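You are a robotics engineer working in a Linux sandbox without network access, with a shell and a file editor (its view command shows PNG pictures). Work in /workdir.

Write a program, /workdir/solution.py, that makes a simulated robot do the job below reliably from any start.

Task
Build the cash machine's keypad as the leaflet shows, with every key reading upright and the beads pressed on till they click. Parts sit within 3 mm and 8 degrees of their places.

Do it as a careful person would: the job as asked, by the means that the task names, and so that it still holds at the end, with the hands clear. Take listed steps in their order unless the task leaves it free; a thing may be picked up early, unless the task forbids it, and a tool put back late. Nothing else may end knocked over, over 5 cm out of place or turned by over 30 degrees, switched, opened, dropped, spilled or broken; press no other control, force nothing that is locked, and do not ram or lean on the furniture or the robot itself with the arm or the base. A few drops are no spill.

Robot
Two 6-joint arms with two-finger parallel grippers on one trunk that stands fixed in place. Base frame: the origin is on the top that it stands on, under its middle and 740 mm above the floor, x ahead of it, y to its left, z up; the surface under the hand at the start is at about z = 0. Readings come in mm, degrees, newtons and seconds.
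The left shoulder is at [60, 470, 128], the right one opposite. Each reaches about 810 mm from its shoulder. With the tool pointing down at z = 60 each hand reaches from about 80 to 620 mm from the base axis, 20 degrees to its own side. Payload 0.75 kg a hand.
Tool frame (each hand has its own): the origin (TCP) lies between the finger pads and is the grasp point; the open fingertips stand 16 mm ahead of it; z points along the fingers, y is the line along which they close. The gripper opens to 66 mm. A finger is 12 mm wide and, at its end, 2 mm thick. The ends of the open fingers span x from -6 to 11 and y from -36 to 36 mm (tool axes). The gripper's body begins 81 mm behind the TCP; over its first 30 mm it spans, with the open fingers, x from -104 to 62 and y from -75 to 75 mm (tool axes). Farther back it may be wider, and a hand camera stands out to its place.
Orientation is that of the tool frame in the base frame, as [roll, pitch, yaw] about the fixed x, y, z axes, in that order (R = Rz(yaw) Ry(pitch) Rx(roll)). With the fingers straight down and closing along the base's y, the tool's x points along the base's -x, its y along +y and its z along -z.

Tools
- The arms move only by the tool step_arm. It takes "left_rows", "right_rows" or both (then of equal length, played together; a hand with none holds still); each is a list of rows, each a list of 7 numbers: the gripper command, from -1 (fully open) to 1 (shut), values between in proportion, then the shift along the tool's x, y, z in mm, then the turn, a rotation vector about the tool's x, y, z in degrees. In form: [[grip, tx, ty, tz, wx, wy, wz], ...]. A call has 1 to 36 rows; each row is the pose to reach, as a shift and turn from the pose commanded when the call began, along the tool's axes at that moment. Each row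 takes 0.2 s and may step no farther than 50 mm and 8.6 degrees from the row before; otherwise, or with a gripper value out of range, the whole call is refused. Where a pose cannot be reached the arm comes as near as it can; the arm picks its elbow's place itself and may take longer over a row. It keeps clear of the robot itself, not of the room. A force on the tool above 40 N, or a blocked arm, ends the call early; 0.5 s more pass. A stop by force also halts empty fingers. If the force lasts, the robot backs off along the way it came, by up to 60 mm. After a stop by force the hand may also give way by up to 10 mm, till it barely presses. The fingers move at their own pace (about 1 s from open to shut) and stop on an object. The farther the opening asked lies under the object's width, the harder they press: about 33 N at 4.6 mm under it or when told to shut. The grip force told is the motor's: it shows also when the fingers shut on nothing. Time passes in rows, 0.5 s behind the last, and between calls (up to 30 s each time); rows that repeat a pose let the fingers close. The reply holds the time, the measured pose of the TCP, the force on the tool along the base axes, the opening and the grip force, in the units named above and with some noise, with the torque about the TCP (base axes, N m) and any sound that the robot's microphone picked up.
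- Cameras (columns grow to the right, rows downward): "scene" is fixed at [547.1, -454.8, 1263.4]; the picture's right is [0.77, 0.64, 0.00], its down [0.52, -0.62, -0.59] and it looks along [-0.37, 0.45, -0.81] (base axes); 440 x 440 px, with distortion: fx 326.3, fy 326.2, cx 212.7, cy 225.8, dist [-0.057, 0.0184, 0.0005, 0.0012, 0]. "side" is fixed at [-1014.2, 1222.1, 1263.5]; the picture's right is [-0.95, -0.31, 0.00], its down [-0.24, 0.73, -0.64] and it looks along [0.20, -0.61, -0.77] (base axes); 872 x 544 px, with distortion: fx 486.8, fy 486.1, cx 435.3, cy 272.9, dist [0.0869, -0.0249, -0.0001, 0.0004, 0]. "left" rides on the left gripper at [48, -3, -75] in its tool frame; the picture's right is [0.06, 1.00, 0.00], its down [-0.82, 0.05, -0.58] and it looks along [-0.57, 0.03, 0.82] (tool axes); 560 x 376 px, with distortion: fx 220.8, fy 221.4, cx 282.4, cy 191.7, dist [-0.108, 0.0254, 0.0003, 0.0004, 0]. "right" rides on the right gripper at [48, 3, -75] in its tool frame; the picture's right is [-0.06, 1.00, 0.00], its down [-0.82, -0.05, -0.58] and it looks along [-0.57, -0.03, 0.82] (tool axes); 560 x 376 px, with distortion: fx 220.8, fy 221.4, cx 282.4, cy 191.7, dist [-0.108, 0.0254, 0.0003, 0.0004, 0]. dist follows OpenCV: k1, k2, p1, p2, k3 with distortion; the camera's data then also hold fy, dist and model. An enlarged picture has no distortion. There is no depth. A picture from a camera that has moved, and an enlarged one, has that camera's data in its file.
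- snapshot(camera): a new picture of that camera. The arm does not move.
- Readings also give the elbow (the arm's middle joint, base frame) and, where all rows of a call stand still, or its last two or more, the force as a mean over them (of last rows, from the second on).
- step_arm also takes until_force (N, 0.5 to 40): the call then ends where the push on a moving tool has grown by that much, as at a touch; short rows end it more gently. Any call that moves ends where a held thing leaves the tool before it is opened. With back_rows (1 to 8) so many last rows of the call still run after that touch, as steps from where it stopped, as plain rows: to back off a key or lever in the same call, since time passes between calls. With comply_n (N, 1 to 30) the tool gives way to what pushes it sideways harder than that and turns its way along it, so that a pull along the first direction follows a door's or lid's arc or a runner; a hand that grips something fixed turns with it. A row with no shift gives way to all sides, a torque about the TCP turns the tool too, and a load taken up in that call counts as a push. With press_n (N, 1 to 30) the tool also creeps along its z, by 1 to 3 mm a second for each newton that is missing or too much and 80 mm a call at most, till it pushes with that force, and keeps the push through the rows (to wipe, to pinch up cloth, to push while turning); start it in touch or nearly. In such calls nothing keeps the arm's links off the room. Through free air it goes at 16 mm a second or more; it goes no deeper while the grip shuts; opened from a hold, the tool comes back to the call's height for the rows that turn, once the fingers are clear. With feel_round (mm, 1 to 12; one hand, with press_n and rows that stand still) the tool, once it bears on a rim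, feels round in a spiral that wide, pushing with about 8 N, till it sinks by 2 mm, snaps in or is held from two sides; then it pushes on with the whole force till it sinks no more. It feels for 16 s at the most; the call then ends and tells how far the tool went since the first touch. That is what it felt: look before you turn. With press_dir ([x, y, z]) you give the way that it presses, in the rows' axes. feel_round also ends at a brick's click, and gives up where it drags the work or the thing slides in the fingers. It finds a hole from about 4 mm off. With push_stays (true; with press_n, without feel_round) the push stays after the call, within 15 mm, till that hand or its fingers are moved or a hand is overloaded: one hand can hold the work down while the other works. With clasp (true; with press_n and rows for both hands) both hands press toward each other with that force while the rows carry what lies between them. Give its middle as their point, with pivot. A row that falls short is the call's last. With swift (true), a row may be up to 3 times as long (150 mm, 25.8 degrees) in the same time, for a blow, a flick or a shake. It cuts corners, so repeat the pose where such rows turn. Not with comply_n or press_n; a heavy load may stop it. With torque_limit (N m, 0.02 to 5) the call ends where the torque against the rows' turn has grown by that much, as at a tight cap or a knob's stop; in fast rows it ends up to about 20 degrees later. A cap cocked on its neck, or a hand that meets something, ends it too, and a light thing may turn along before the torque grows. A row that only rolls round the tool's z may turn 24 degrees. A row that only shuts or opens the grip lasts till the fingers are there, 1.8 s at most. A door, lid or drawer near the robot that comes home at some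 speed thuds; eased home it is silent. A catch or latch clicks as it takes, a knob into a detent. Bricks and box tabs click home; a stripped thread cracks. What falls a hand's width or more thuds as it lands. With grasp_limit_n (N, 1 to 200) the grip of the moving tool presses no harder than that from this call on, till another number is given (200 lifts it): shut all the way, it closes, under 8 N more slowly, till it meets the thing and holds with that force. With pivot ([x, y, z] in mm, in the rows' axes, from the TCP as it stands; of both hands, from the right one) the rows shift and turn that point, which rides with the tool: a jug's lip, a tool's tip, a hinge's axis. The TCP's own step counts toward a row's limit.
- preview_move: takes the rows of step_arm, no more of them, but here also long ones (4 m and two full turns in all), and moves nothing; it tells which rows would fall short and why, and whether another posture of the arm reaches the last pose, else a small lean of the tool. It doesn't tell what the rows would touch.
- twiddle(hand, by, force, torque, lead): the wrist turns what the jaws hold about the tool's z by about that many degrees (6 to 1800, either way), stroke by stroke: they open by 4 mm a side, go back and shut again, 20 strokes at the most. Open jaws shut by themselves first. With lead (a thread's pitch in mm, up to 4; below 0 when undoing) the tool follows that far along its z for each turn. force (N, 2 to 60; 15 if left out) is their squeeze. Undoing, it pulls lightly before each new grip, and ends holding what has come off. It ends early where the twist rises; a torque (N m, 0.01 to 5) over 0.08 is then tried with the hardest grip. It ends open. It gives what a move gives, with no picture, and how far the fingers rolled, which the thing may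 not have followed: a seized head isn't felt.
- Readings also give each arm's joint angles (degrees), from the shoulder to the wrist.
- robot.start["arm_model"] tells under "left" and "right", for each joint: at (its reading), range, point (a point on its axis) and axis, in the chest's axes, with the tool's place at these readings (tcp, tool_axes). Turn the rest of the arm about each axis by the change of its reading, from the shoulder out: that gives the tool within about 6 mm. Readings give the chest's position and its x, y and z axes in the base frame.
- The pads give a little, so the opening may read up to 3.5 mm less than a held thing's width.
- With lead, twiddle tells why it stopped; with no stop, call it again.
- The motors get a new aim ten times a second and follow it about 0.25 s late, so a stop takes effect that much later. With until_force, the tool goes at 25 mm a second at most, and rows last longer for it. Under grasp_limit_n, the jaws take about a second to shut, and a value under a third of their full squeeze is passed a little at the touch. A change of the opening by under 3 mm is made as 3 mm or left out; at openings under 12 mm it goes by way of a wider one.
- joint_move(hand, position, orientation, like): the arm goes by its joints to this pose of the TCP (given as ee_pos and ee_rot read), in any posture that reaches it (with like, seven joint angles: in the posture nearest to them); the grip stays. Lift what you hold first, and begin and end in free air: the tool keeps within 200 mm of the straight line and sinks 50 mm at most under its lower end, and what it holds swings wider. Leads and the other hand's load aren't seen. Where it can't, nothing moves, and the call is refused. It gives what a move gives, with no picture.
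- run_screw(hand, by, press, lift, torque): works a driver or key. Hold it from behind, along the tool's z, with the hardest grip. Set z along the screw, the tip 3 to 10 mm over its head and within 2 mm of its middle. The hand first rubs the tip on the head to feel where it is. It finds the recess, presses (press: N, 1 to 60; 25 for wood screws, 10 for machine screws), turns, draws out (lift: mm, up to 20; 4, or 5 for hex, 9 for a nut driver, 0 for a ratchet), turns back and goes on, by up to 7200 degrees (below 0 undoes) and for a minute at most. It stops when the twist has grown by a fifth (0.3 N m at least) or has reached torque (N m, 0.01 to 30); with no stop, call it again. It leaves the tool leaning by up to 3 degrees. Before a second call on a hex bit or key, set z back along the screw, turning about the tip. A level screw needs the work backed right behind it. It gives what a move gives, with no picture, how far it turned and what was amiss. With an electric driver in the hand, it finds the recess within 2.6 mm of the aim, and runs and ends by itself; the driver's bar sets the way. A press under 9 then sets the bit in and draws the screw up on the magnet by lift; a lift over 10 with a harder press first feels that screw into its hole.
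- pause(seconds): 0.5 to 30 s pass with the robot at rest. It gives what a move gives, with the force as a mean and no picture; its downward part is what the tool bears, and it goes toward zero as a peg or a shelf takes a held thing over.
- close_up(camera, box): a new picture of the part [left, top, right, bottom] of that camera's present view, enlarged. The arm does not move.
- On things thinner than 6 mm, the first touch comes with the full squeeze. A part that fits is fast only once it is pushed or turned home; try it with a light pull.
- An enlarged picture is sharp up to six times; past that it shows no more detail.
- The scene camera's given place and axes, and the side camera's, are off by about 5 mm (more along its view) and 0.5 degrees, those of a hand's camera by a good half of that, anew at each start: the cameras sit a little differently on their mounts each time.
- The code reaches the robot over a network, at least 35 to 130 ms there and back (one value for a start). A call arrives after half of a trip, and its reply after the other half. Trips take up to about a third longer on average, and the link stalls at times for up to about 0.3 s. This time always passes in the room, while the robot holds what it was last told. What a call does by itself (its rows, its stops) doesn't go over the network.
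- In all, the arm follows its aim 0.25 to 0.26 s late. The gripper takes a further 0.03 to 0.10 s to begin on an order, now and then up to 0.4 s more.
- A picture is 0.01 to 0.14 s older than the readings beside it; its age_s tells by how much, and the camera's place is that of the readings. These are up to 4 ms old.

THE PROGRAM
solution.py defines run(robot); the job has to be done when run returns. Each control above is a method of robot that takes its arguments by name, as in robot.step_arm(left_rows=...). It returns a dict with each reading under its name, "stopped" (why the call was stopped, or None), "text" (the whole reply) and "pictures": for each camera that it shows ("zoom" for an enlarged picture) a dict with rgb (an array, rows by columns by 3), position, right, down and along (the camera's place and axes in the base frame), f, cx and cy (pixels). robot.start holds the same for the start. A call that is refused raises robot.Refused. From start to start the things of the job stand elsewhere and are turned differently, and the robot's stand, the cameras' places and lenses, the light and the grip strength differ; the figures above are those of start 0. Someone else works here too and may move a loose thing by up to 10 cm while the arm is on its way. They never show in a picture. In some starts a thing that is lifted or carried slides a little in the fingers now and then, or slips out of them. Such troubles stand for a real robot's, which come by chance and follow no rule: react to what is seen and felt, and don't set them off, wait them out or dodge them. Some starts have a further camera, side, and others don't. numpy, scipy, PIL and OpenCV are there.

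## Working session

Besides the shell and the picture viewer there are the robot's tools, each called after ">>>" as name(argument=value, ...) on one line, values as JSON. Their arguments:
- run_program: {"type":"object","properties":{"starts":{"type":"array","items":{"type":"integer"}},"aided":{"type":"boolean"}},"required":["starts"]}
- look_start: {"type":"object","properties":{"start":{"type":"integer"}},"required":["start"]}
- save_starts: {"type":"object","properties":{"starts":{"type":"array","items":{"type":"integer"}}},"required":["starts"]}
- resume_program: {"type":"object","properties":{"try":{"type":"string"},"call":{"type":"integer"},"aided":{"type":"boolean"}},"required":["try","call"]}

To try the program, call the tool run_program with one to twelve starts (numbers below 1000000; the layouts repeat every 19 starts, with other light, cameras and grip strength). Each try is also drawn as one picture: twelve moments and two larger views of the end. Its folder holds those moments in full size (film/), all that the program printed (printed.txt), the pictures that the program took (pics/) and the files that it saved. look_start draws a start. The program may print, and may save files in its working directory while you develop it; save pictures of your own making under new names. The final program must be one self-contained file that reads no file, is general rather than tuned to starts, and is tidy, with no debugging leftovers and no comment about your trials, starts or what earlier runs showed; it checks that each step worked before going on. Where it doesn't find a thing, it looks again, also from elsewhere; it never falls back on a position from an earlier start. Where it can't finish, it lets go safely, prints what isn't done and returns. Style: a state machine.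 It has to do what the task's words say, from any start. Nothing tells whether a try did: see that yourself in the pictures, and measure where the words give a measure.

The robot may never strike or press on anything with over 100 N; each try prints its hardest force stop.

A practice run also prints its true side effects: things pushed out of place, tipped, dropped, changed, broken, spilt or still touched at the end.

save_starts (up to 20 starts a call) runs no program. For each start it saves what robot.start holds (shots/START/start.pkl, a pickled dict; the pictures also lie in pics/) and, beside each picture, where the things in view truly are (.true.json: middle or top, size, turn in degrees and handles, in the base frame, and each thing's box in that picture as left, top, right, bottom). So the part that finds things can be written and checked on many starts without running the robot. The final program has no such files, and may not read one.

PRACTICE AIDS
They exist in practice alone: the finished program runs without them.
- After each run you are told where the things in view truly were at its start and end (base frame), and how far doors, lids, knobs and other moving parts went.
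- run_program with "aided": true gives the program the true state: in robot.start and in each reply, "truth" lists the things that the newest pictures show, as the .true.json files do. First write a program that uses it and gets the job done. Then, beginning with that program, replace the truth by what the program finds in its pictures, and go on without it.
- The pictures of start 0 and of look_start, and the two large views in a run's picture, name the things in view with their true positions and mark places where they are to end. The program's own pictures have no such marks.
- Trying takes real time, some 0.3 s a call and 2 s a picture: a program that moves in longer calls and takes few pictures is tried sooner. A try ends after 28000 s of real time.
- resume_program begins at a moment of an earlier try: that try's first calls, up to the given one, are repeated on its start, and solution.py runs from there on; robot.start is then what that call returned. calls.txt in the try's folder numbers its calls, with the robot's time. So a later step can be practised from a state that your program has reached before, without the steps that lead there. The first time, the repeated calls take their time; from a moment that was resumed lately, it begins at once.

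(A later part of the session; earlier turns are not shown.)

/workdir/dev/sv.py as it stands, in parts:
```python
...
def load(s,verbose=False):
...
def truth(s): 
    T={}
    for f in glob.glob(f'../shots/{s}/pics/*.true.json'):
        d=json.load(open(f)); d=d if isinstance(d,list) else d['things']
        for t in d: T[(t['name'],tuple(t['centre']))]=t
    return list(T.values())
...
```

```bash
cd /workdir; cat src/e_edges.py src/f_parts.py src/g_find.py
```

```text
# ---------------------------------------------------------------- fitting a pose to edges

LINE, FALL, RISE, STEP = range(4)


@dataclass
class Edges:
    """Points on curves of a body, with the direction across each curve and what is seen there:
    a dark LINE, a FALL or RISE of brightness in that direction, or any STEP of colour."""
    points: np.ndarray
    across: np.ndarray
    along: np.ndarray
    look: np.ndarray

    def __add__(self, other):
        return Edges(*(np.concatenate(pair) for pair in zip(vars(self).values(), vars(other).values())))

    def __getitem__(self, chosen):
        return Edges(*(values[chosen] for values in vars(self).values()))


def segment(start, end, across, look, spacing=2.0):
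    start, end = np.array(start, float), np.array(end, float)
    count = max(2, int(norm(end - start) / spacing))
    points = start + (end - start) * ((np.arange(count) + 0.5) / count)[:, None]
    return Edges(points, np.tile(across, (count, 1)).astype(float), np.tile(unit(end - start), (count, 1)),
                 np.full(count, look))


def rectangle(middle, half, look, corner=0.0, spacing=2.0):
    """The straight sides of a level rectangle; across points outward."""
    sides = []
    for out, way, depth, length in ((X, Y, *half), (-X, Y, *half), (Y, X, *half[::-1]), (-Y, X, *half[::-1])):
        centre = np.array(middle, float) + out * depth
        sides.append(segment(centre - way * (length - corner), centre + way * (length - corner), out, look, spacing))
    return sum(sides[1:], sides[0])


def circle(middle, radius, look, count=20):
    turns = np.arange(count) * 2 * np.pi / count
    out = np.c_[np.cos(turns), np.sin(turns), np.zeros(count)]
    return Edges(middle + out * radius, out, np.cross(Z, out), np.full(count, look))


def find_edges(view, frame, edges, reach):
    """Searches across each edge point. Returns rows of equations for a step of the pose (right side in mm),
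    which points found an edge, and which were in sight."""
    points = apply(frame, edges.points)
    uv = view.project(points)
    moves = np.stack([view.project(points + 0.5 * axis) - uv for axis in np.eye(3)], 1) * 2
    along = np.einsum("ni,nij->nj", edges.along @ frame[:3, :3].T, moves)
    across = np.einsum("ni,nij->nj", edges.across @ frame[:3, :3].T, moves)
    normal = unit(np.c_[-along[:, 1], along[:, 0]])
    normal *= np.where((normal * across).sum(1) < 0, -1, 1)[:, None]
    scale = view.focal[0] / np.maximum(view.local(points)[:, 2], 20)
    typical = float(np.median(scale))
    sigma = max(0.9, 0.22 * typical)
    pad = int(6 * sigma) + 1
    span = int(2 * max(reach * typical, 2.0))
    offsets = np.arange(-span - pad, span + pad + 1) / 2
    samples = (uv[:, None, None] + normal[:, None, None] * offsets[None, None, :, None]
               + along[:, None, None] * np.linspace(-0.8, 0.8, 5)[None, :, None, None])
    in_sight = view.free(samples[:, 2, [pad // 2, span + pad, -pad // 2]]).all(1)
    profile = lookup(view.log, samples).mean(1)
    slope = gaussian_filter1d(profile, 2 * sigma, axis=1, order=1) * 5 * sigma
    grey = np.float32([0.4, 0.45, 0.15])
    trough = gaussian_filter1d(profile @ grey, 2 * sigma, axis=1, order=2) * 10 * sigma ** 2
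    tint = np.linalg.norm(slope - slope.mean(-1, keepdims=True), axis=-1)
    responses = np.stack([trough, -slope @ grey, slope @ grey, np.hypot(slope @ grey, 3 * tint)])
    response = responses[edges.look, np.arange(len(uv)), pad - 1:len(offsets) - pad + 1]
    offsets = offsets[pad:-pad]
    middle = response[:, 1:-1]
    peaks = (middle >= response[:, :-2]) & (middle > response[:, 2:])
    merit = np.where(peaks, np.minimum(middle, 0.5 + 0.2 * middle), 0) * np.exp(-(2 * offsets / span) ** 2)
    best, row = merit.argmax(1), np.arange(len(uv))
    before, top, after = (response[row, best + k] for k in range(3))
    miss = (offsets[best] + 0.25 * np.clip((after - before) / (2 * top - before - after + 1e-9), -1, 1)) / scale
    found = in_sight & (merit[row, best] > 0.02) & (top > np.where(edges.look == LINE, 0.08, 0.05))
    shift = np.einsum("nij,nj->ni", moves, normal) / scale[:, None]
    return np.c_[np.radians(np.cross(points - frame[:3, 3], shift)), shift], miss, found, in_sight


@dataclass
class Fit:
    pose: np.ndarray
    support: float
    seen: float
    covariance: np.ndarray = None


def fit_edges(views, frame, edges_of, prior, reaches, anchor=None):
    """Moves a pose until its edges lie on those of the pictures. edges_of(view, pose) gives the visible
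    edges; prior is the covariance (or the spreads) of the pose about the anchor, or about where it starts."""
    anchor = frame if anchor is None else anchor
    stiffness = np.linalg.inv(prior) if np.ndim(prior) == 2 else np.diag(1 / np.square(np.array(prior, float)))
    for reach in reaches:
        parts = [find_edges(view, frame, edges_of(view, frame), reach) for view in views]
        design, miss, found, in_sight = (np.concatenate(column) for column in zip(*parts))
        pull, step = stiffness @ step_to(anchor, frame), np.zeros(6)
        grain = max(0.15, 0.35 / min(view.scale(frame[:3, 3]) for view in views))
        for spread in np.geomspace(reach, max(reach / 5, grain), 5):
            weights = found / (1 + ((miss - design @ step) / spread) ** 2) ** 2 / max(grain, reach / 8) ** 2
            normal = design.T @ (design * weights[:, None]) + stiffness
            step = np.linalg.solve(normal, design.T @ (weights * miss) + pull)
        frame = nudged(frame, step)
    agreeing = found & (np.abs(miss - design @ step) < 2.5 * grain)
    return Fit(frame, agreeing.sum() / max(in_sight.sum(), 1), in_sight.mean(), np.linalg.inv(normal))


def finger_edges(opening):
    """The outline that the fingertips show to their camera."""
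    edges = []
    for sign in (-1, 1):
        def corner(back, x, y):
            section = finger_section(back)
            return section[x], sign * (opening / 2 - 0.1 + section[y]), TIP - back
        edges += [segment(corner(0, 0, 2), corner(0, 1, 2), -sign * Y, RISE, 0.7)[1:-1],
                  segment(corner(1, 0, 2), corner(30, 0, 2), -sign * Y, RISE, 1.5),
                  segment(corner(1, 1, 3), corner(22, 1, 3), X, RISE, 1.5)]
    return sum(edges[1:], edges[0])


def fit_mount(arm, views):
    """Corrects the camera's place on the hand by where it sees the open fingers; returns whether it could."""
    edges = finger_edges(arm.opening)
    for view in views:
        view.camera, view.hidden = arm.mount, np.zeros(view.shape, bool)
    fits = [fit_edges(views[1::3], pose(start), lambda *_: edges, (0.4, 0.4, 0.4, 4, 4, 4), (5, 3, 2, 1, 0.7), np.eye(4))
            for start in ((0, 0, 0), (4, 3, 0), (4, -3, 0), (-4, 3, 0), (-4, -3, 0))]
    best = max(fits, key=lambda fit: fit.support)
    if best.support > 0.7:
        arm.mount = inverse(best.pose) @ arm.mount
    hidden = finger_mask(views[0], arm.mount, arm.opening)
    for view in views:
        view.hidden = hidden
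    return best.support > 0.7

# ---------------------------------------------------------------- the kit (as drawn in the leaflet)

HALF = {"key": (13, 13, 10.5), "cancel": (20, 15, 10.5), "confirm": (26, 15, 10.5), "switch": (10, 10, 6),
        "stick": (15, 9, 7.5), "bead": (8.5, 8.5, 7.5), "frame": (76, 102, 3)}
HALF = {kind: np.array(half, float) for kind, half in HALF.items()}
CORNERS = np.array(list(itertools.product((-1, 1), repeat=3)), float)
TONGUE_MIDDLE, TONGUE_HALF = np.array([-33.5, 0, 8.5]), np.array([48.5, 9, 1])
BASE_TOP = 32.0
FRAME_RACK = 20.0
POCKET_MIDDLE, POCKET_HALF = np.array([0, -55.0, 0]), np.array([57.8, 26.9])
POCKET_DEPTH, RECESS_DEPTH = 15.0, 3.0
PEGS = np.array([(62.0, 91, 0), (-62, 91, 0), (0, -92, 0)])
PEG_HEIGHT = 17.0
PLAY = 0.6
KEY_SEATS = {str(n + 1): np.array([38.0 - 38 * (n // 3), 66 - 38 * (n % 3), 0]) for n in range(9)}
KEY_SEATS.update(confirm=np.array([-25.0, -56, 0]), cancel=np.array([31.0, -56, 0]))
RECESSES = {"switch": np.array([-32.0, -56, -POCKET_DEPTH]), "stick": np.array([32.0, -56, -POCKET_DEPTH])}


def kind_of(name):
    return "key" if name.isdigit() else name.split()[0]


def ring(radius, height, count=12):
    return circle(Z * height, radius, LINE, count).points


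def rounded_box(half, radius):
    arcs = [corner[:2] * (half[:2] - radius + radius * np.array([math.cos(t), math.sin(t)]))
            for corner in CORNERS[::2] for t in np.radians([0, 45, 90])]
    return np.array([(x, y, z) for x, y in arcs for z in (-half[2], half[2])])


SOLIDS = {kind: [rounded_box(HALF[kind], 3.0)] for kind in ("key", "cancel", "confirm", "frame")}
SOLIDS["switch"] = [CORNERS * HALF["switch"], np.r_[ring(6, 6), ring(6, 9)]]
SOLIDS["stick"] = [CORNERS * HALF["stick"], TONGUE_MIDDLE + rounded_box(TONGUE_HALF, 8.0)]
SOLIDS["bead"] = [np.concatenate([ring(r, s * z, 16) for r, z in ((8.5, 1.5), (7.7, 4.8), (6, 7.5)) for s in (-1, 1)])]
BASE_SOLID = CORNERS * (76, 102, 12) - Z * 12


@dataclass(eq=False)
class Part:
    """A piece of the kit. Its pose is that of the middle of its block, with z up and x ahead when it is seated."""
    kind: str
    pose: np.ndarray
    name: str = None
    seated: bool = False

    @property
    def place(self):
        return self.pose[:3, 3]

    def solids(self, frame=None):
        return [apply(self.pose if frame is None else frame, solid) for solid in SOLIDS[self.kind]]


def base_edges(view=None, frame=None):
    return rectangle(0 * Z, (76, 102), FALL, 10, 3) + rectangle(POCKET_MIDDLE, POCKET_HALF, RISE, 3)


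def frame_edges(view=None, frame=None):
    edges = rectangle(3 * Z, HALF["frame"][:2], FALL, 10, 3)
    for name, seat in KEY_SEATS.items():
        edges += rectangle(seat + 3 * Z, HALF[kind_of(name)][:2] + PLAY, RISE, 4, 3)
    return edges

# ---------------------------------------------------------------- finding parts in pictures

PEN_INSET = 1.75
PLATE_HALF = 9.25
PATCH = (np.stack(np.meshgrid(np.arange(32), np.arange(32), indexing="ij"), -1) - 15.5) * -0.625


def outline(view, frame, solids, spacing=1.5):
    """Edges of the silhouette that a body of convex solids shows to a view."""
    hulls, rims = [], []
    for solid in solids:
        uv = view.project(apply(frame, solid)).astype(np.float32)
        order = cv2.convexHull(uv, returnPoints=False).ravel()
        corners = solid[np.r_[order, order[0]]]
        sides = np.diff(corners, axis=0)
        marks = np.r_[0, np.cumsum(np.linalg.norm(sides, axis=1))]
        ticks = np.arange(spacing / 2, marks[-1], spacing)
        side = np.searchsorted(marks, ticks) - 1
        points = corners[side] + unit(sides[side]) * (ticks - marks[side])[:, None]
        hulls.append(uv[order])
        rims.append(Edges(points, unit(points - solid.mean(0)), unit(sides[side]), np.full(len(ticks), STEP)))
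    if len(solids) == 1:
        return rims[0]
    outer = [[cv2.pointPolygonTest(hull, point, True) < -0.3 for point in view.project(apply(frame, rim.points)).tolist()]
             for rim, hull in zip(rims, hulls[::-1])]
    return rims[0][np.array(outer[0])] + rims[1][np.array(outer[1])]


def part_edges(kind):
    """The function that gives the edges which a view shows of a kind of part."""
    half = HALF[kind]
    if kind == "switch":
        marks = circle(9 * Z, 6, STEP) + rectangle(6 * Z, (PLATE_HALF,) * 2, FALL, 1, 1.5)
    elif kind == "bead":
        marks = circle(half[2] * Z, 3.25, RISE)
    elif kind == "stick":
        marks = rectangle(TONGUE_MIDDLE + Z, TONGUE_HALF[:2], STEP, 8, 3)
    else:
        marks = rectangle(half[2] * Z, half[:2] - PEN_INSET, LINE, 2.5, 1.0)

    def visible(view, frame):
        sight = unit(apply(inverse(frame), view.eye))
        edges = outline(view, frame, SOLIDS[kind])
        if kind == "bead" and sight[2] < -0.3:
            return edges + circle(-half[2] * Z, 3.25, RISE)
        return edges + marks if sight[2] > 0.3 else edges

    return frame_edges if kind == "frame" else visible


def quadrangles(view, point, radius):
    """Corners of the smooth four-sided patches that a view shows near a point."""
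    scale, middle = view.scale(point), view.project(point)
    sigma = max(1.0, 0.2 * scale)
    smooth = blur(view.log, sigma)
    slope = np.hypot(cv2.Sobel(smooth, -1, 1, 0), cv2.Sobel(smooth, -1, 0, 1)).max(-1) * sigma / 3.2
    found = []
    for threshold in (0.05, 0.09, 0.16, 0.28):
        count, labels, stats, centres = cv2.connectedComponentsWithStats((slope < threshold).astype(np.uint8), connectivity=4)
        for label in range(1, count):
            if not 60 < stats[label, 4] / scale ** 2 < 2200 or norm(centres[label] - middle) > radius * scale:
                continue
            rim = cv2.findContours((labels == label).astype(np.uint8), cv2.RETR_EXTERNAL, cv2.CHAIN_APPROX_NONE)[0][0]
            corners = four_corners(rim)
            if corners is not None and all(np.abs(corners.mean(0) - other.mean(0)).max() > scale or abs(
                    cv2.contourArea(corners) / cv2.contourArea(other) - 1) > 0.12 for other in found):
                found.append(corners)
    return found


def four_corners(contour):
    """Corners of a contour that is a quadrangle with rounded corners, counterclockwise in the picture."""
    hull = cv2.convexHull(contour, clockwise=True)[:, 0].astype(np.float32)
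    area = cv2.contourArea(hull)
    if len(hull) < 4 or cv2.contourArea(contour) < 0.6 * area:
        return None
    first, second = np.unravel_index(np.linalg.norm(hull[:, None] - hull, axis=-1).argmax(), (len(hull),) * 2)
    aside = (hull - hull[first]) @ ((hull[second] - hull[first])[::-1] * (1, -1))
    tips = sorted({first, second, aside.argmax(), aside.argmin()})
    if len(tips) < 4:
        return None
    lines = []
    for start, end in zip(tips, tips[1:] + [tips[0] + len(hull)]):
        chain = hull[np.arange(start, end + 1) % len(hull)]
        marks = np.r_[0, np.cumsum(np.linalg.norm(np.diff(chain, axis=0), axis=1))]
        ends = [[np.interp(share * marks[-1], marks, values) for values in chain.T] + [1] for share in (0.22, 0.78)]
        lines.append(np.cross(*ends))
    corners = np.cross(lines, np.roll(lines, 1, 0))
    if np.abs(corners[:, 2]).min() < 1e-6:
        return None
    corners = (corners[:, :2] / corners[:, 2:]).astype(np.float32)
    return corners if cv2.isContourConvex(corners) and 0.97 < cv2.contourArea(corners) / area < 1.13 else None


def face_poses(view, corners, half):
    """Poses of a level rectangle, seen from above, that has these corners in a view."""
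    rays = np.ascontiguousarray(view.rays(corners)[:, :2])
    model = np.array([(1, 1, 0), (-1, 1, 0), (-1, -1, 0), (1, -1, 0)], float) * (*half, 0)
    for start in range(1 if half[0] == half[1] else 2):
        _, turns, places, errors = cv2.solvePnPGeneric(model, np.roll(rays, start, 0), np.eye(3), None, flags=cv2.SOLVEPNP_IPPE)
        for vector, place, error in zip(turns, places, errors.ravel()):
            if error * place[2, 0] < min(0.6, 0.12 + 2.5 * errors.min() * place[2, 0]):
                yield view.camera @ pose(place.ravel(), cv2.Rodrigues(vector)[0])


def face_patch(view, frame, kind):
    """The middle of a key's face, straightened, as the share of light that ink takes away."""
    points = apply(frame, np.dstack([PATCH, np.full((32, 32), HALF[kind][2])]))
    patch = lookup(blur(view.grey, max(0.5, 0.25 * view.scale(frame[:3, 3]))), view.project(points))
    return cv2.morphologyEx(patch, cv2.MORPH_BLACKHAT, disc(4))
```

```bash
cd /workdir; cat src/h_bench.py src/i_plan.py src/j_hands.py
```

```text
# ---------------------------------------------------------------- the bench seen from above

class Chart:
    """A grid of cells over the bench; rows run along x."""

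    LOW, HIGH = np.array([-60.0, -700]), np.array([760.0, 700])

    def __init__(self, cell):
        self.cell = cell
        self.shape = tuple(((self.HIGH - self.LOW) / cell).astype(int))

    def spots(self, cells):
        return self.LOW + self.cell * np.asarray(cells, float)

    def cells(self, points):
        return np.round((np.asarray(points)[..., :2] - self.LOW) / self.cell).astype(int)

    def fill(self, image, points, value):
        cv2.fillConvexPoly(image, cv2.convexHull(self.cells(points)[:, ::-1].astype(np.int32)), value)

    def mask(self, *hulls):
        image = np.zeros(self.shape, np.uint8)
        for points in hulls:
            self.fill(image, points, 1)
        return image > 0

    def share(self, views, height, mask_of, screens=()):
        """For each cell, the share of the views that show mask_of(view) at that height over it."""
        total, weight = np.zeros((2,) + self.shape, np.float32)
        spots = self.spots(np.moveaxis(np.indices(self.shape), 0, -1))
        for view in views:
            rise = view.eye[2] - height
            distance = np.sqrt(((spots - view.eye[:2]) ** 2).sum(-1) + rise ** 2)
            near = distance < 1.7 * rise
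            points = np.c_[spots[near], np.full(near.sum(), height)]
            uv = view.project(points)
            clear = view.free(uv) & (view.local(points)[:, 2] > 0.5 * distance[near])
            clear &= lookup(view.cover(*screens).astype(np.float32), uv) < 0.5
            trust = clear * (rise / distance[near]) ** 4
            total[near] += trust * lookup(mask_of(view).astype(np.float32), uv)
            weight[near] += trust
        return total / (weight + 1e-3)


def find_mat(views, chart):
    """Low and high corner of the mat, or None."""
    green = morph(chart.share(views, MAT_TOP, lambda view: view.colours.mat) > 0.5, cv2.MORPH_OPEN, 3)
    if green.sum() * chart.cell ** 2 < 40000:
        return None
    spots = chart.spots(np.argwhere(green))
    limits = np.percentile(spots, [0.1, 99.9], axis=0)
    for axis, end, reach in itertools.product((0, 1), (0, 1), (6.0, 3.0)):
        ends = np.c_[limits, [MAT_TOP] * 2]
        ends[:, axis] = limits[end, axis]
        side = segment(*ends, np.eye(3)[axis] * (2 * end - 1), RISE, 4.0)
        moves = []
        for view in views:
            if (view.eye[axis] - limits[end, axis]) * (2 * end - 1) < 30:
                design, miss, found, _ = find_edges(view, np.eye(4), side, reach)
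                found &= np.abs(design[:, 3 + axis]) > 0.6
                moves += list(miss[found] / design[found, 3 + axis])
        if len(moves) > 10:
            limits[end, axis] += np.median(moves)
    return limits


def find_plate(views, chart, card, holes, edges_of, heights):
    """Fit of a card plate as large as the frame, with or without the key holes, in a chart of card colour."""
    reach = int(145 / chart.cell)
    spots = np.moveaxis(np.indices((2 * reach + 1,) * 2) - reach, 0, -1) * chart.cell
    padded = cv2.copyMakeBorder(card, *(reach,) * 4, cv2.BORDER_CONSTANT)
    guesses = []
    for yaw in range(-180, 180, 6):
        local = spots @ turn(Z * yaw)[:2, :2]
        outside = (np.abs(local) - HALF["frame"][:2]).max(-1)
        in_holes = np.any([(np.abs(local - seat[:2]) < HALF[kind_of(name)][:2] - 2).all(-1)
                           for name, seat in KEY_SEATS.items()], 0)
        body, rim = (outside < 0) & ~in_holes, (outside > 0) & (outside < 14)
        pattern = body / body.sum() - rim / rim.sum() + (-1 if holes else 1) * in_holes / in_holes.sum()
        score = cv2.matchTemplate(padded, pattern.astype(np.float32), cv2.TM_CCORR)
        guesses.append((score.max(), yaw, chart.spots(np.unravel_index(score.argmax(), score.shape))))
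    _, yaw, spot = max(guesses, key=lambda guess: guess[0])
    views = sorted(views, key=lambda view: -view.free(view.project(apply(flat(*spot, 20), BASE_SOLID * 0.7))).sum()
                   * view.scale((*spot, 20)))[:5]
    fits = [fit_edges(views, flat(*spot, height, yaw + half_turn), edges_of, (0.1, 0.1, 5, 6, 6, 0.4), (9, 5, 3, 1.5))
            for half_turn in (0, 180) for height in heights]
    return max(fits, key=lambda fit: fit.support)


def bright_card(view):
    colours = view.colours
    card = colours.warm & ~colours.yellow & ~colours.red & ~view.hidden
    return card & (colours.light > 0.7 * np.percentile(colours.light[card], 85)) if card.any() else card


def coloured(view):
    """Pixels that are neither mat nor table."""
    colours = view.colours
    return colours.warm | colours.lime | colours.red | colours.black


class Bench:
    """What is known of the bench. Its frame is the robot's, made square and level with the mat's ruling."""

    LEAFLET_GAP, LEAFLET_HALF, LEAFLET_SLOPE, LEAFLET_TOP = 38.0, 215.0, 1.88, 275.0

    def __init__(self):
        self.lines = None
        self.mat = None
        self.base = None
        self.parts = []
        self.chart = Chart(2.0)
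        self.unexplained = np.zeros(self.chart.shape, bool)
        self.clutter = np.zeros(self.chart.shape, np.float32)

    def anchor(self, views, grids):
        """Places the mat's heavy lines where the read camera poses put them on average."""
        phases = [np.exp(2j * np.pi * (view.eye[:2] - grid[0][:2, 3] + grid[2]) / (5 * GRID))
                  for view, grid in zip(views, grids) if grid and None not in grid[2]]
        if phases:
            self.lines = np.angle(np.sum(phases, 0)) / (2 * np.pi) * 5 * GRID

    def register(self, arm, reading, view, grid):
        """Corrects a view's camera and the arm's calibration by the mat's ruling; returns whether it could."""
        expected = arm.calibration.true(reading) @ arm.mount
        view.camera = expected
        if grid is None or self.lines is None:
            return False
        camera, covariance, heavy = grid[0].copy(), grid[1], grid[2]
        doubt = moved_covariance(arm.calibration.doubt(reading), expected[:3, 3] - reading[:3, 3]) + covariance
        for axis in range(2):
            offset = camera[axis, 3] + self.lines[axis] - expected[axis, 3]
            nearest = wrap(offset, GRID)
            counted = nearest if heavy[axis] is None else wrap(offset - heavy[axis], 5 * GRID)
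            sure = doubt[3 + axis, 3 + axis] < 1.5 ** 2
            if sure and abs(counted - nearest) > 1:
                arm.calibration.loosen()
                return False
            if heavy[axis] is None and not sure:
                return False
            camera[axis, 3] = expected[axis, 3] + counted
        surprise = step_to(camera, expected)
        if surprise @ np.linalg.solve(doubt, surprise) > 60:
            arm.calibration.loosen()
            return False
        tool = camera @ inverse(arm.mount)
        arm.calibration.learn(reading, tool, moved_covariance(covariance, tool[:3, 3] - camera[:3, 3]))
        view.camera = arm.calibration.true(reading) @ arm.mount
        return True

    def part(self, name):
        return next((part for part in self.parts if part.name == name), None)

    def work_area(self, margin):
        (near, right), (far, left) = self.mat
        return self.chart.mask(np.array([(x, y) for x in (50, far + margin) for y in (right - margin, left + margin)]))

    def map_plates(self, views):
        """Finds the mat and the base if they are not known yet, and the frame while it is loose."""
        if self.mat is None:
            self.mat = find_mat(views, self.chart)
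            if self.mat is None:
                return
        coarse = Chart(4.0)
        card = coarse.share(views, BASE_TOP - 3, bright_card) * self.work_area(35)[::2, ::2][:coarse.shape[0]]
        frame = self.part("frame")
        if not (frame and frame.seated):
            free = card if self.base is None else card * ~coarse.mask(apply(self.base, BASE_SOLID))
            fit = find_plate(views, coarse, free, True, frame_edges, (FRAME_RACK + 3, MAT_TOP + 3))
            self.parts = [part for part in self.parts if part is not frame]
            if fit.support > 0.5:
                self.parts.append(Part("frame", fit.pose, "frame"))
                card *= ~coarse.mask(*self.parts[-1].solids())
        if self.base is None:
            fit = find_plate(views, coarse, card, False, base_edges, (BASE_TOP,))
            if fit.support > 0.65:
                self.base = flat(*fit.pose[:2, 3], BASE_TOP, yaw_of(fit.pose))

    def map_loose_things(self, views):
        """Charts where small things lie, and how high the large ones may be."""
        plates = [apply(self.base, BASE_SOLID)] + [part.solids()[0] for part in self.parts if part.kind == "frame"]
        shares = [self.chart.share(views, height, coloured, plates) for height in (8, 19)]
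        filled = morph(np.maximum(*shares) > 0.6, cv2.MORPH_CLOSE, 2) & (self.fixed_heights(self.chart) < 9)
        filled &= ~morph(self.chart.mask(*plates), cv2.MORPH_DILATE, 2)
        large = morph(filled, cv2.MORPH_OPEN, 14) & ~self.work_area(-25)
        for _ in range(4):
            large = morph(large, cv2.MORPH_DILATE, 1) & filled | large
        depth = cv2.distanceTransform(large.astype(np.uint8), cv2.DIST_L2, 3) * self.chart.cell
        self.clutter = np.where(large, np.minimum(18 + 2.0 * depth, 125), 0).astype(np.float32)
        self.unexplained = morph(filled & ~large & self.work_area(70), cv2.MORPH_OPEN, 1)
        for part in self.parts:
            self.explain(part)

    def explain(self, part):
        self.unexplained &= ~morph(self.chart.mask(*part.solids()), cv2.MORPH_DILATE, 3)

    def leads(self):
        """Middles of the unexplained patches, with their radii."""
        depth = cv2.distanceTransform(self.unexplained.astype(np.uint8), cv2.DIST_L2, 5)
        depth, leads = blur(depth, 1.0) * self.chart.cell, []
        while depth.max() > 3.0:
            row, column = np.unravel_index(depth.argmax(), depth.shape)
            leads.append((self.chart.spots((row, column)), float(depth.max())))
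            cv2.circle(depth, (int(column), int(row)), int(max(depth.max() + 8, 15) / self.chart.cell), 0, -1)
        return leads

    def ground(self, spot):
        """Height of the mat or the table at a spot."""
        return MAT_TOP if (spot[:2] > self.mat[0]).all() and (spot[:2] < self.mat[1]).all() else 0.0

    def fixed_heights(self, chart):
        """Height chart of the robot's own feet, the mat, the leaflet and the base with its jig."""
        heights = np.zeros(chart.shape, np.float32)
        if self.base is not None:
            (near, right), (far, left) = self.mat
            chart.fill(heights, np.array([(near, right), (near, left), (far, right), (far, left)]), MAT_TOP)
            rows, columns = (chart.LOW[axis] + chart.cell * np.arange(chart.shape[axis]) for axis in range(2))
            wedge = np.clip((rows - far - self.LEAFLET_GAP) * self.LEAFLET_SLOPE, 0, self.LEAFLET_TOP)
            np.maximum(heights, wedge[:, None] * (np.abs(columns - self.base[1, 3]) < self.LEAFLET_HALF), out=heights)
            chart.fill(heights, apply(self.base, CORNERS * (85, 111, 0)), BASE_TOP - 8)
            chart.fill(heights, apply(self.base, BASE_SOLID), BASE_TOP)
            chart.fill(heights, apply(self.base, POCKET_MIDDLE + CORNERS * (*POCKET_HALF, 0)), BASE_TOP - POCKET_DEPTH)
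            for peg in PEGS:
                chart.fill(heights, apply(self.base, peg + ring(4, 0)), BASE_TOP + PEG_HEIGHT)
        for foot in SHOULDER.values():
            chart.fill(heights, foot + ring(108, 0, 24), 35)
            chart.fill(heights, foot + ring(68, 0, 24), 170)
        chart.fill(heights, ring(52, 0, 24), 25)
        chart.fill(heights, ring(36, 0, 24), 900)
        return heights

    def terrain(self, without=None):
        chart = Chart(1.0)
        heights = self.fixed_heights(chart)
        others = np.maximum(self.clutter, self.unexplained * np.float32(30))
        np.maximum(heights, cv2.resize(others, chart.shape[::-1], interpolation=cv2.INTER_NEAREST), out=heights)
        things = np.zeros_like(heights)
        solids = [solid for part in self.parts if part is not without for solid in part.solids()]
        for solid in sorted(solids, key=lambda solid: solid[:, 2].max()):
            chart.fill(things, solid, float(solid[:, 2].max()))
        return Terrain(chart, np.maximum(heights, things))


class Terrain:
    """The height of whatever stands on each spot of the bench."""

    def __init__(self, chart, heights):
        self.chart = chart
        self._spread = {0: heights}

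    def heights(self, points, spread):
        """Greatest height within so many millimetres of each point."""
        if spread not in self._spread:
            self._spread[spread] = cv2.dilate(self._spread[0], disc(spread))
        cells = np.clip(self.chart.cells(points), 0, np.array(self.chart.shape) - 1)
        return self._spread[spread][cells[..., 0], cells[..., 1]]

    def clearance(self, points, spread, floor=0.0):
        return (points[..., 2] - np.maximum(self.heights(points, spread), floor)).min(-1)

# ---------------------------------------------------------------- planning ways and viewpoints

TRAVEL_FLOOR = 30.0


def hand_points(opening):
    """Points on the fingertips, and on the rest of the hand."""
    return (finger_points(opening, (0, 3, 6, 10, 15, 21, 28)),
            np.concatenate([finger_points(opening, (36, 45, 55, 66, 78)), HAND_BODY]))


def route(arm, goal, terrain, load):
    """Legs of a joint path that keeps the hand and its load just over the terrain, or None."""
    points = np.concatenate([*hand_points(arm.opening), load])
    end = arm.joints(goal)[0]
    count = int(max(np.abs(end - arm.q)[:3].max() / 1.3, np.abs(end - arm.q)[3:].max() / 6)) + 3
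    readings = [tool_at(arm.side, q) for q in np.linspace(arm.q, end, count)]
    errors = np.linspace(arm.calibration.error(readings[0]), arm.calibration.error(readings[-1]), count)
    tools = np.array([nudged(reading, error) for reading, error in zip(readings, errors)])
    tools[:, 2, 3] = np.linspace(tools[0, 2, 3], tools[-1, 2, 3], count)
    strides = [norm(step[3:5]) + norm(step[:3]) for step in map(step_to, tools[1:], tools)]
    way = np.r_[0, np.cumsum(strides)]
    bulge = np.sin(np.linspace(0, np.pi, count))[:, None].clip(0) ** 0.7
    inward = unit((SHOULDER[arm.side] - tools[count // 2, :3, 3]) * (1, 1, 0))
    for spread, margin in ((12, 11), (7, 7), (3, 3)):
        ways = []
        for detour in (0 * X, -45 * X, 45 * X, 50 * inward, -100 * X, 120 * inward):
            places = tools[:, :3, 3] + bulge * detour
            swept = np.einsum("nij,mj->nmi", tools[:, :3, :3], points) + places[:, None]
            need = places[:, 2] + np.maximum(margin - terrain.clearance(swept, spread, TRAVEL_FLOOR), 0)
            lift = (need - places[:, 2] - 0.8 * np.abs(way[:, None] - way)).max(1).clip(0)
            places[:, 2] += lift
            ways.append((lift.max() + 0.3 * norm(detour), places))
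        for _, places in sorted(ways, key=lambda option: option[0]):
            postures = [joints_for(arm.side, nudged(pose(place, tool[:3, :3]), -error))
                        for place, tool, error in zip(places, tools, errors)]
            least = min(0.0, arm.room(*postures[0]) if places[0, 2] < tools[0, 2, 3] + 1 else 0.0) - 0.7
            path = np.array([q for q, _ in postures])
            if min(arm.room(*posture) for posture in postures) > least and np.abs(np.diff(path, axis=0)).max() < 45:
                legs = [list(np.linspace(arm.q, path[0], 5)[1:]), list(path[1:]), list(np.linspace(path[-1], end, 5)[1:])]
                if places[-1, 2] < tools[-1, 2, 3] + 4:
                    legs[1:] = [legs[1] + [end]]
                return legs if places[0, 2] > tools[0, 2, 3] + 4 else legs[1:]
    return None


def viewpoints(arms, point, terrain, toward=None, busy=None):
    """Arms and tool poses from which a camera sees the point well, the best first.
    The camera lies in the direction toward, or steeply above."""
    options = []
    for arm, yaw, lean in itertools.product(arms, range(0, 360, 30), (-20, 0, 20, 35)):
        axes = turn(Z * yaw) @ turn(Y * -lean) @ DOWN
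        for aside, distance in ((0, 75), (-50, 70), (40, 75), (0, 125), (-70, 120), (-100, 190), (0, 200)):
            tool = pose(point - axes @ (aside, 0, distance), axes)
            q, stretch = joints_for(arm.side, tool)
            if arm.room(q, stretch) > 0:
                sight = apply(tool, arm.mount[:3, 3]) - point
                off = abs(angle(sight, Z) - 20) if toward is None else angle(sight, toward)
                cost = off + 0.12 * norm(sight) + 0.05 * np.abs(q - arm.q).max() + 0.1 * abs(lean)
                options.append((cost + (0 if arm is busy else 12), arm, tool))
    points = np.concatenate(hand_points(FULL_OPENING))
    for _, arm, tool in sorted(options, key=lambda option: option[0]):
        ray = np.linspace(point + 10 * Z, apply(tool, arm.mount[:3, 3]), 12)[3:]
        if terrain.clearance(apply(tool, points), 12, TRAVEL_FLOOR) > 14 and terrain.clearance(ray, 0) > 0 \
                and arm.room(*arm.joints(tool)) > 2:
            yield arm, tool

# ---------------------------------------------------------------- moving and looking

class Hands:
    """Both arms at the bench. One works while the other waits aside."""

    SURVEY = [(140, 330, -12), (245, 330, 0), (335, 330, 0), (400, 330, 12),
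              (400, 110, 12), (335, 110, 0), (245, 110, 0), (150, 120, -12)]

    def __init__(self, robot, bench):
        self.robot, self.bench = robot, bench
        self.arms = [Arm(robot, side) for side in ("left", "right")]
        self.busy = None

    def travel(self, arm, goal, load=np.zeros((0, 3)), terrain=None):
        if self.busy not in (None, arm):
            self.park(self.busy)
        self.busy = arm
        legs = route(arm, goal, terrain or self.bench.terrain(), load)
        if legs is None:
            raise Trouble("no free way for the %s arm" % arm.side)
        for leg in legs:
            arm.follow(leg, 24.0 if len(load) else 36.0)

    def park(self, arm):
        self.busy = arm
        self.travel(arm, pose((270, arm.sign * 410, 210), DOWN))
        self.busy = None

    def glance(self, arm):
        """A whole picture, which also tells where the hand truly is."""
        view = arm.picture()
        view.registered = self.bench.register(arm, arm.reading, view, grid_pose(view))
        return view

    def survey(self):
        """Pictures of the whole bench from above; the first ones also calibrate the cameras."""
        shots = []
        for arm in self.arms:
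            self.park(arm)
        for arm in self.arms:
            mine = []
            for x, y, lean in self.SURVEY:
                self.travel(arm, pose((x, arm.sign * y, 230), turn(Y * -lean) @ DOWN))
                view = arm.picture()
                mine.append((arm, arm.reading, view))
            arm.mounted = arm.mounted or fit_mount(arm, [view for _, _, view in mine])
            shots += mine
        for arm, reading, view in shots:
            view.camera = arm.calibration.true(reading) @ arm.mount
        views = [view for _, _, view in shots]
        grids = [grid_pose(view) for view in views]
        if self.bench.lines is None:
            self.bench.anchor(views, grids)
        for shot, grid in zip(shots, grids):
            shot[2].registered = self.bench.register(*shot, grid)
        for arm, reading, view in shots:
            if not view.registered:
                view.camera = arm.calibration.true(reading) @ arm.mount
        return views

    def look_at(self, point, radius, toward=None):
        """Goes where a camera sees the point well, and returns an enlarged picture of it."""
        terrain = self.bench.terrain()
        for arm, tool in itertools.islice(viewpoints(self.arms, point, terrain, toward, self.busy), 4):
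            try:
                self.travel(arm, tool, terrain=terrain)
            except Trouble:
                continue
            self.glance(arm)
            return arm.picture(point, radius)
        raise Trouble("no way to look at a spot")
```

```bash
cd /workdir; cat dev/build.sh dev/dbg.py dev/sv.py dev/lk.py dev/fc.py dev/exp2.py dev/exp3.py dev/t3.py; ls runs | head -50; ls runs/012_start19 runs/012_start19/pics | head -40
```

```text
#!/bin/sh
cd /workdir && python3 - <<'P'
import glob,re
t='\n'.join(open(f).read() for f in sorted(glob.glob('src/*.py')))
t=re.sub(r'\n{4,}','\n\n\n',t).rstrip()+'\n'
open('dev/core.py','w').write(t)
P
from core import *
import pickle,glob,time,json,os,sys
from PIL import Image
np.set_printoptions(suppress=True,precision=2,linewidth=200)
def draw(v,items=(),hidden=True,k=1,text=''):
    im=v.rgb.copy()
    if hidden: im[v.hidden]=im[v.hidden]*0.6+np.array([0,0,90])
    im=cv2.resize(im.astype(np.uint8),None,fx=k,fy=k,interpolation=cv2.INTER_CUBIC)
    for P,c in items:
        for u in (v.project(P)+.5)*k-.5:
            if np.abs(u).max()<4000: cv2.circle(im,(int(u[0]*16),int(u[1]*16)),int(16*1.2),c,-1,cv2.LINE_AA,4)
    for i,t in enumerate(text.split('\n')):
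        cv2.putText(im,t,(3,18+20*i),0,0.6,(0,0,0),4); cv2.putText(im,t,(3,18+20*i),0,0.6,(255,255,0),1)
    return im
def sheet(ims,cols,path='/workdir/v/a.png',width=None):
    h=max(i.shape[0] for i in ims); w=max(i.shape[1] for i in ims)
    out=np.zeros((h*((len(ims)+cols-1)//cols),w*cols,3),np.uint8)
    for n,i in enumerate(ims): out[n//cols*h:n//cols*h+i.shape[0],n%cols*w:n%cols*w+i.shape[1]]=i
    if width: out=cv2.resize(out,None,fx=width/out.shape[1],fy=width/out.shape[1],interpolation=cv2.INTER_AREA)
    Image.fromarray(out).save(path)
from dbg import *
class FA:
    def __init__(s,side,gm,w): s.side=side; s.calibration=Calibration(side); s.mount=shifted(gm,-2.5*X); s.opening=w
def load(s,verbose=False):
    D=pickle.load(open(f'../runs/011_start{s}/survey.pkl','rb')); S=[]; B=Bench()
    for side,(gm,L) in D.items():
        a=FA(side,gm,L[0][1])
        for rd,w,v in L: v.rgb=v.rgb.astype(np.float32); v._cache={}
        m=a.mount; ok=fit_mount(a,[v for _,_,v in L])
        if verbose: print(ok,step_to(a.mount,m))
        for rd,w,v in L: v.camera=rd@a.mount; S.append((a,rd,v,grid_pose(v)))
    B.anchor([x[2] for x in S],[x[3] for x in S]); ok=[]
    for a,rd,v,g in S:
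        e=a.calibration.true(rd)@a.mount; sd=np.sqrt(np.diag(a.calibration.doubt(rd)))
        ok.append(B.register(a,rd,v,g))
        if verbose: print(ok[-1],step_to(v.camera,e),sd,None if g is None else np.sqrt(np.diag(g[1])))
    for (a,rd,v,g),k in zip(S,ok):
        if not k: v.camera=a.calibration.true(rd)@a.mount
    V=[x[2] for x in S]; B.map_plates([v for v,k in zip(V,ok) if k]); B.map_loose_things(V)
    return B,V,ok
def truth(s): 
    T={}
    for f in glob.glob(f'../shots/{s}/pics/*.true.json'):
        d=json.load(open(f)); d=d if isinstance(d,list) else d['things']
        for t in d: T[(t['name'],tuple(t['centre']))]=t
    return list(T.values())
if __name__=='__main__':
  ims=[]
  for s in (0,1,2,3,5,6,8,10,13,14,16,18):
    t=time.time(); B,V,ok=load(s,s==18); L=B.leads(); T=truth(s); F=B.part('frame')
    off=F.place[:2]-[t for t in T if 'frame' in t['name']][0]['centre'][:2]
    miss=[(t['name'],round(min(norm(p-off-t['centre'][:2]) for p,r in L))) for t in T if 'frame' not in t['name']]
    print(s,sum(ok),B.base[:3,3],round(yaw_of(B.base),2),F.place,turn_of(F.pose),len(L),[m for m in miss if m[1]>7],round(time.time()-t,1))
    h=B.terrain()._spread[0]; im=np.stack([np.clip(h*3,0,255)]*3,-1).astype(np.uint8)
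    for p,r in L: cv2.circle(im,tuple(int(x) for x in Chart(1.).cells(p)[::-1]),int(r),(255,0,0),2)
    ims.append(cv2.resize(im[660:40:-1,1300:100:-1],None,fx=.45,fy=.45,interpolation=cv2.INTER_AREA))
  sheet(ims,3)
from dbg import *
def ld(s):
    B,data=pickle.load(open(glob.glob(f'../runs/01[23]_start{s}/looks.pkl')[0],'rb'))
    for P,vs in data:
        for v in vs: v.rgb=v.rgb.astype(np.float32); v._cache={}
    return B,data
if __name__=='__main__':
    B,data=ld(sys.argv[1])
    sheet([cv2.resize(draw(v)[:,60:-60],(188,160),interpolation=cv2.INTER_AREA) for P,vs in data for v in vs],9)
from lk import *
from sv import truth
TR={19:0,20:1,21:2,22:3,24:5,29:10}
NM=dict(zip('one two three four five six seven eight nine'.split(),'123456789'))
def tname(t):
    n=t['name'].split(); return NM[n[1]] if n[0]=='number' else n[0] if n[1]=='key' else n[1]
def truths(s,B):
    T=truth(TR[s]); off=np.r_[B.part('frame').place[:2]-[t for t in T if 'frame' in t['name']][0]['centre'][:2],0]
    return [(tname(t),np.array(t['centre'])+off,t['yaw']+90,t['tilt']) for t in T]
if __name__=='__main__':
  out={}; t0=time.time(); n=0
  for s in TR:
    B,data=ld(s); T=truths(s,B)
    for P,vs in data:
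        name,c,yaw,tilt=min(T,key=lambda t:norm(t[1]-P))
        if norm(c-P)>15 or name in('bead','stick','switch') or tilt>60: continue
        kind=kind_of(name)
        for v in vs:
            n+=1; best=None; Q=quadrangles(v,P,30)
            for q in Q:
                for F in face_poses(v,q,HALF[kind][:2]-PEN_INSET-.7):
                    F=F@pose(-Z*10.5)
                    if norm(F[:3,3]-c)>25: continue
                    f=fit_edges([v],F,part_edges(kind),(8,8,8,5,5,5),(1.2,.8,.5))
                    if best is None or f.support>best.support: best=f
            if best is None: print(s,name,'none',len(Q),round(tilt),round(angle(v.eye-c,Z))); continue
            F=max((best.pose@flat(0,0,0,a) for a in range(0,360,90)),key=lambda F:-abs(wrap(yaw_of(F)-yaw)))
            out.setdefault(name,[]).append((face_patch(v,F,kind),best.support,F[:3,3]-c,angle(F[:3,2],Z)-tilt,v.registered,(F[:3,3]-c)@unit(c-v.eye)))
  print((time.time()-t0)/n); pickle.dump(out,open('/tmp/faces.pkl','wb'))
  for k,l in sorted(out.items()): print(k,len(l),np.percentile([x[1] for x in l],[0,20,50]),np.median([x[2] for x in l],0),np.std([x[2] for x in l if x[1]>.6],0),np.percentile([abs(x[3]) for x in l],[50,90,100]),np.median([x[5] for x in l]).round(2))
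  sheet([cv2.resize(np.stack([255-np.clip(l[i][0]/l[i][0].max()*255,0,255)]*3,-1).astype(np.uint8),(80,80),interpolation=cv2.INTER_CUBIC) if i<len(l) else np.zeros((80,80,3),np.uint8) for k,l in sorted(out.items()) for i in range(18)],18)
from exp1 import *
def run(robot):
    sys.stdout=open('log.txt','w'); rng=np.random.default_rng(1)
    arms={h:A(robot,h) for h in('left','right')}
    for h,sg in(('left',1),('right',-1)): arms[h].gj(pose((300,sg*430,220),DOWN))
    data=[]; h='right'; a=arms[h]
    for k in range(1100):
        v=rng.normal(size=2)*20; v*=min(1,50/norm(v)); R=turn([*v,0])@turn(Z*rng.uniform(-180,180))@DOWN
        z=rng.choice([25,25,70,110,160]); az=np.radians(rng.uniform(-20,60)); d=np.array([np.cos(az),np.sin(az),0])
        Ts=[pose(SHOULDER[h]*(1,1,0)+d*r+Z*z,R) for r in np.arange(300,59,-8)]
        qs=[joints_for(h,T) for T in Ts]
        good=[(st<597 and (q>JOINT_LOW).all() and (q<JOINT_HIGH).all() and q[0]<74) for q,st in qs]
        n=(good+[False]).index(False)
        if n<8: continue
        qs=[q for q,_ in qs[:n]]
        path=[a.cmd+(qs[0]-a.cmd)*t for t in(.25,.5,.75)]+qs
        try: t=robot.preview_move(**{h+'_rows':a.rows(path)})['text']
        except robot.Refused as e: print('refused',e); continue
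        data.append((h,path,t))
        if k<30: print(t)
    pickle.dump(data,open('data.pkl','wb')); sys.stdout.flush()
from core import *
import sys,pickle,time,traceback
def run(robot):
    sys.stdout=open('log.txt','w',buffering=1); np.set_printoptions(suppress=True,precision=2,linewidth=200)
    B=Bench(); H=Hands(robot,B); V=H.survey(); B.map_plates([v for v in V if v.registered]); B.map_loose_things(V)
    L=[]
    for p,r in B.leads():
        if all(norm(p-q)>28 for q in L): L.append(p)
    L.sort(key=lambda p:-p[1]); data=[]; print(len(L),time.process_time())
    g=H.glance
    def gl(a):
        e=a.tool; v=g(a); print('   ',a.side,v.registered,step_to(a.tool,e),a.q.round()); H.last=v; return v
    H.glance=gl
    for p in L:
        P=np.r_[p,B.ground(p)+10]; vs=[]
        try:
            for k in range(3):
                tw=None if k==0 else turn(Z*120*k)@unit(unit((vs[0].eye-P)*(1,1,0))+Z)
                v=H.look_at(P,42,tw); v.registered=H.last.registered; v.rgb=v.rgb.astype(np.uint8); vs.append(v); print(P,v.eye-P,None if tw is None else round(angle(tw,v.eye-P)),round(time.process_time()))
        except Exception: traceback.print_exc(file=sys.stdout)
        data.append((P,vs))
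    pickle.dump((B,data),open('looks.pkl','wb'))
from dbg import *
from scipy.optimize import least_squares
fits=pickle.load(open('/tmp/fits.pkl','rb'))
for kind in('key','cancel','confirm'):
    L=[(v,flat(*F[:3,3],yaw_of(F))) for s,n,v,F,c,tilt in fits if kind_of(n)==kind and tilt<1.5 and v.registered and angle(F[:3,2],Z)<6][:45]
    h=HALF[kind].copy(); x=np.array([1.75,1.75,h[1],10.5,3.,0,0])
    for v,_ in L: v.rgb=v.rgb.astype(np.float32)
    for it in range(5):
        A=[];b=[];sup=[]
        h=np.array([HALF[kind][0],x[2],x[3]]); solid=rounded_box(h,x[4])
        ed=lambda v,F:rectangle((x[5],x[6],h[2]),h[:2]-x[:2],LINE,2.5,1.)+outline(v,F,[solid])
        for i,(v,F) in enumerate(L):
            f=fit_edges([v],F,ed,(.05,.05,5,5,5,5),(1,.6,.5)); F=f.pose; L[i]=(v,F); e=ed(v,F); D,m,fo,_=find_edges(v,F,e,.7); sup.append(f.support)
            S=D[:,3:]@F[:3,:3]; pen=e.look==LINE; P=e.points; sg=np.sign(P)
            corner=(np.abs(P[:,:2])>h[:2]-x[4]+.01).all(1)&~pen; cd=(h[:2]-np.abs(P[:,:2]))/x[4]
            J=np.c_[-S[:,0]*e.across[:,0]*pen,-S[:,1]*e.across[:,1]*pen,S[:,1]*np.where(pen,e.across[:,1],sg[:,1]),S[:,2]*P[:,2]/h[2],-(S[:,:2]*sg[:,:2]*cd).sum(1)*corner,S[:,0]*pen,S[:,1]*pen]
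            w=fo/(1+(m/.25)**2); N=D[:,2:]*w[:,None]; Pj=np.eye(len(w))-N@np.linalg.pinv(N)
            A.append(Pj@(J*w[:,None])); b.append(Pj@(m*w))
        x=x+np.linalg.lstsq(np.concatenate(A),np.concatenate(b),rcond=None)[0]
    print(kind,len(L),x,np.median(sup),np.median([F[2,3]+x[3] for v,F in L if F[2,3]>15]))
002_start1
003_start2
004_start2
005_start10
005_start2
005_start5
006_start15
006_start2
007_start15
007_start16
007_start18
008_start0
008_start1
008_start2
008_start3
009_start2
010_start2
011_start0
011_start1
011_start10
011_start13
011_start14
011_start16
011_start18
011_start2
011_start3
011_start5
011_start6
011_start8
012_start19
012_start21
013_start20
013_start22
013_start24
013_start29
015_start2
runs/012_start19:
calls.txt
film
film.png
log.txt
looks.pkl
pics
printed.txt
solution.py

runs/012_start19/pics:
000_left.json
000_left.png
000_right.json
000_right.png
000_scene.json
000_scene.png
000_side.json
000_side.png
002_left.json
002_left.png
004_right.json
004_right.png
009_left.json
009_left.png
012_left.json
012_left.png
014_left.json
014_left.png
016_left.json
016_left.png
019_left.json
019_left.png
021_left.json
021_left.png
023_left.json
023_left.png
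026_left.json
026_left.png
030_right.json
```

View /workdir/start0/pics/000_scene.png

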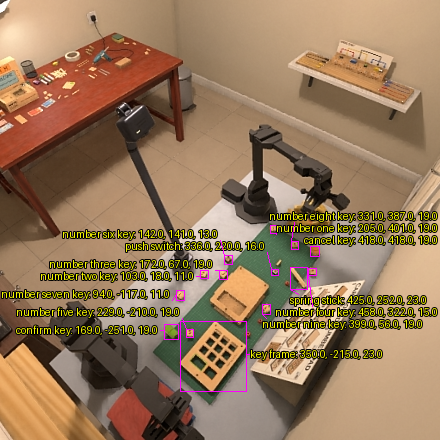

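```bash
cd /workdir; cat shots/0/pics/*scene.true.json | python3 -c "
import json,sys
d=json.load(sys.stdin)
print(type(d))
for t in (d if isinstance(d,list) else d.values()): print(t)
" | cut -c1-330
```

```text
<class 'dict'>
0.0
[{'name': 'push switch', 'centre': [336.0, 220.0, 16.0], 'size': [20.0, 20.0, 15.0], 'yaw': -101.0, 'tilt': 0, 'foot_top_z': [8.0, 23.0], 'box': [271, 269, 278, 275]}, {'name': 'spring stick', 'centre': [425.0, 252.0, 23.0], 'size': [18.0, 97.0, 17.0], 'yaw': -102.0, 'tilt': 18, 'foot_top_z': [0.0, 47.0], 'box': [290, 267, 307, 
```

```bash
cd /workdir; sh dev/build.sh; cd dev; python3 lk.py 19; python3 - <<'P'
from sv import truth
for s in (0,1,2,3,5,6,8,10,13,14,15,16,18,31,36,45,49,50,55):
    T=truth(s)
    print(s,s%19,'; '.join('%s %s y%d t%d'%(t['name'].replace('number ','').replace(' key',''),tuple(int(x) for x in t['centre']),t['yaw'],t['tilt']) for t in T if t['tilt']>3))
P
```

```text
0 0 spring stick (425, 252, 23) y-102 t18; four (458, 322, 15) y127 t18; six (142, 141, 13) y78 t90
1 1 red bead (504, -189, 8) y-104 t90
2 2 four (276, 356, 13) y159 t90; five (144, -329, 13) y-104 t90; six (138, 233, 13) y-87 t90; seven (142, -220, 13) y-106 t90; nine (459, 148, 14) y-98 t22
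3 3 one (518, 147, 13) y160 t90; cancel (211, -52, 18) y87 t25; red bead (514, -114, 8) y-96 t90
5 5 spring stick (450, 130, 15) y-56 t90; four (153, 127, 15) y25 t38; five (151, -300, 14) y10 t23; six (237, 343, 15) y-162 t26; eight (156, 0, 15) y-82 t27
6 6 two (154, -227, 15) y-90 t25; three (228, 391, 16) y155 t30; four (151, 150, 15) y-161 t25; six (149, 215, 14) y-38 t16; eight (364, 394, 15) y110 t26
8 8 push switch (509, 51, 11) y-163 t25; six (191, 52, 13) y6 t90; nine (520, -88, 13) y-12 t90; confirm (209, -441, 17) y-81 t16
10 10 push switch (513, 101, 10) y-106 t90; five (202, -221, 14) y-95 t23; nine (520, 28, 13) y-8 t90
13 13 one (314, 291, 15) y34 t20; four (504, 212, 16) y52 t22; seven (200, -213, 14) y51 t16; confirm (210, -428, 17) y-86 t17; red bead (509, -63, 8) y95 t90
14 14 six (189, 118, 13) y20 t90; eight (198, 171, 14) y117 t18; cancel (458, 287, 17) y-179 t21; confirm (207, -356, 17) y147 t16; red bead (508, -51, 8) y-86 t90
15 15 push switch (508, 143, 11) y-72 t27; confirm (199, -373, 16) y-72 t11
16 16 cancel (455, 242, 16) y-61 t15
18 18 push switch (508, -11, 11) y-83 t24; nine (521, 20, 13) y79 t90
31 12 one (502, 167, 16) y-32 t27; five (193, -466, 13) y-87 t90; seven (205, -332, 15) y60 t21
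36 17 three (158, 199, 16) y134 t27; cancel (158, 311, 17) y78 t19; confirm (162, -250, 18) y-91 t19; red bead (467, 67, 8) y96 t90
45 7 three (205, 167, 15) y16 t27; eight (209, 83, 17) y-131 t29; cancel (238, 286, 17) y164 t19; confirm (203, -478, 16) y-150 t14
49 11 confirm (155, -348, 16) y-159 t17; red bead (466, -95, 8) y73 t90
50 12 one (502, 167, 16) y-32 t27; seven (205, -332, 15) y60 t21
55 17 three (158, 199, 16) y134 t27; cancel (158, 311, 17) y78 t19; confirm (162, -250, 18) y-91 t19; red bead (467, 67, 8) y96 t90
```

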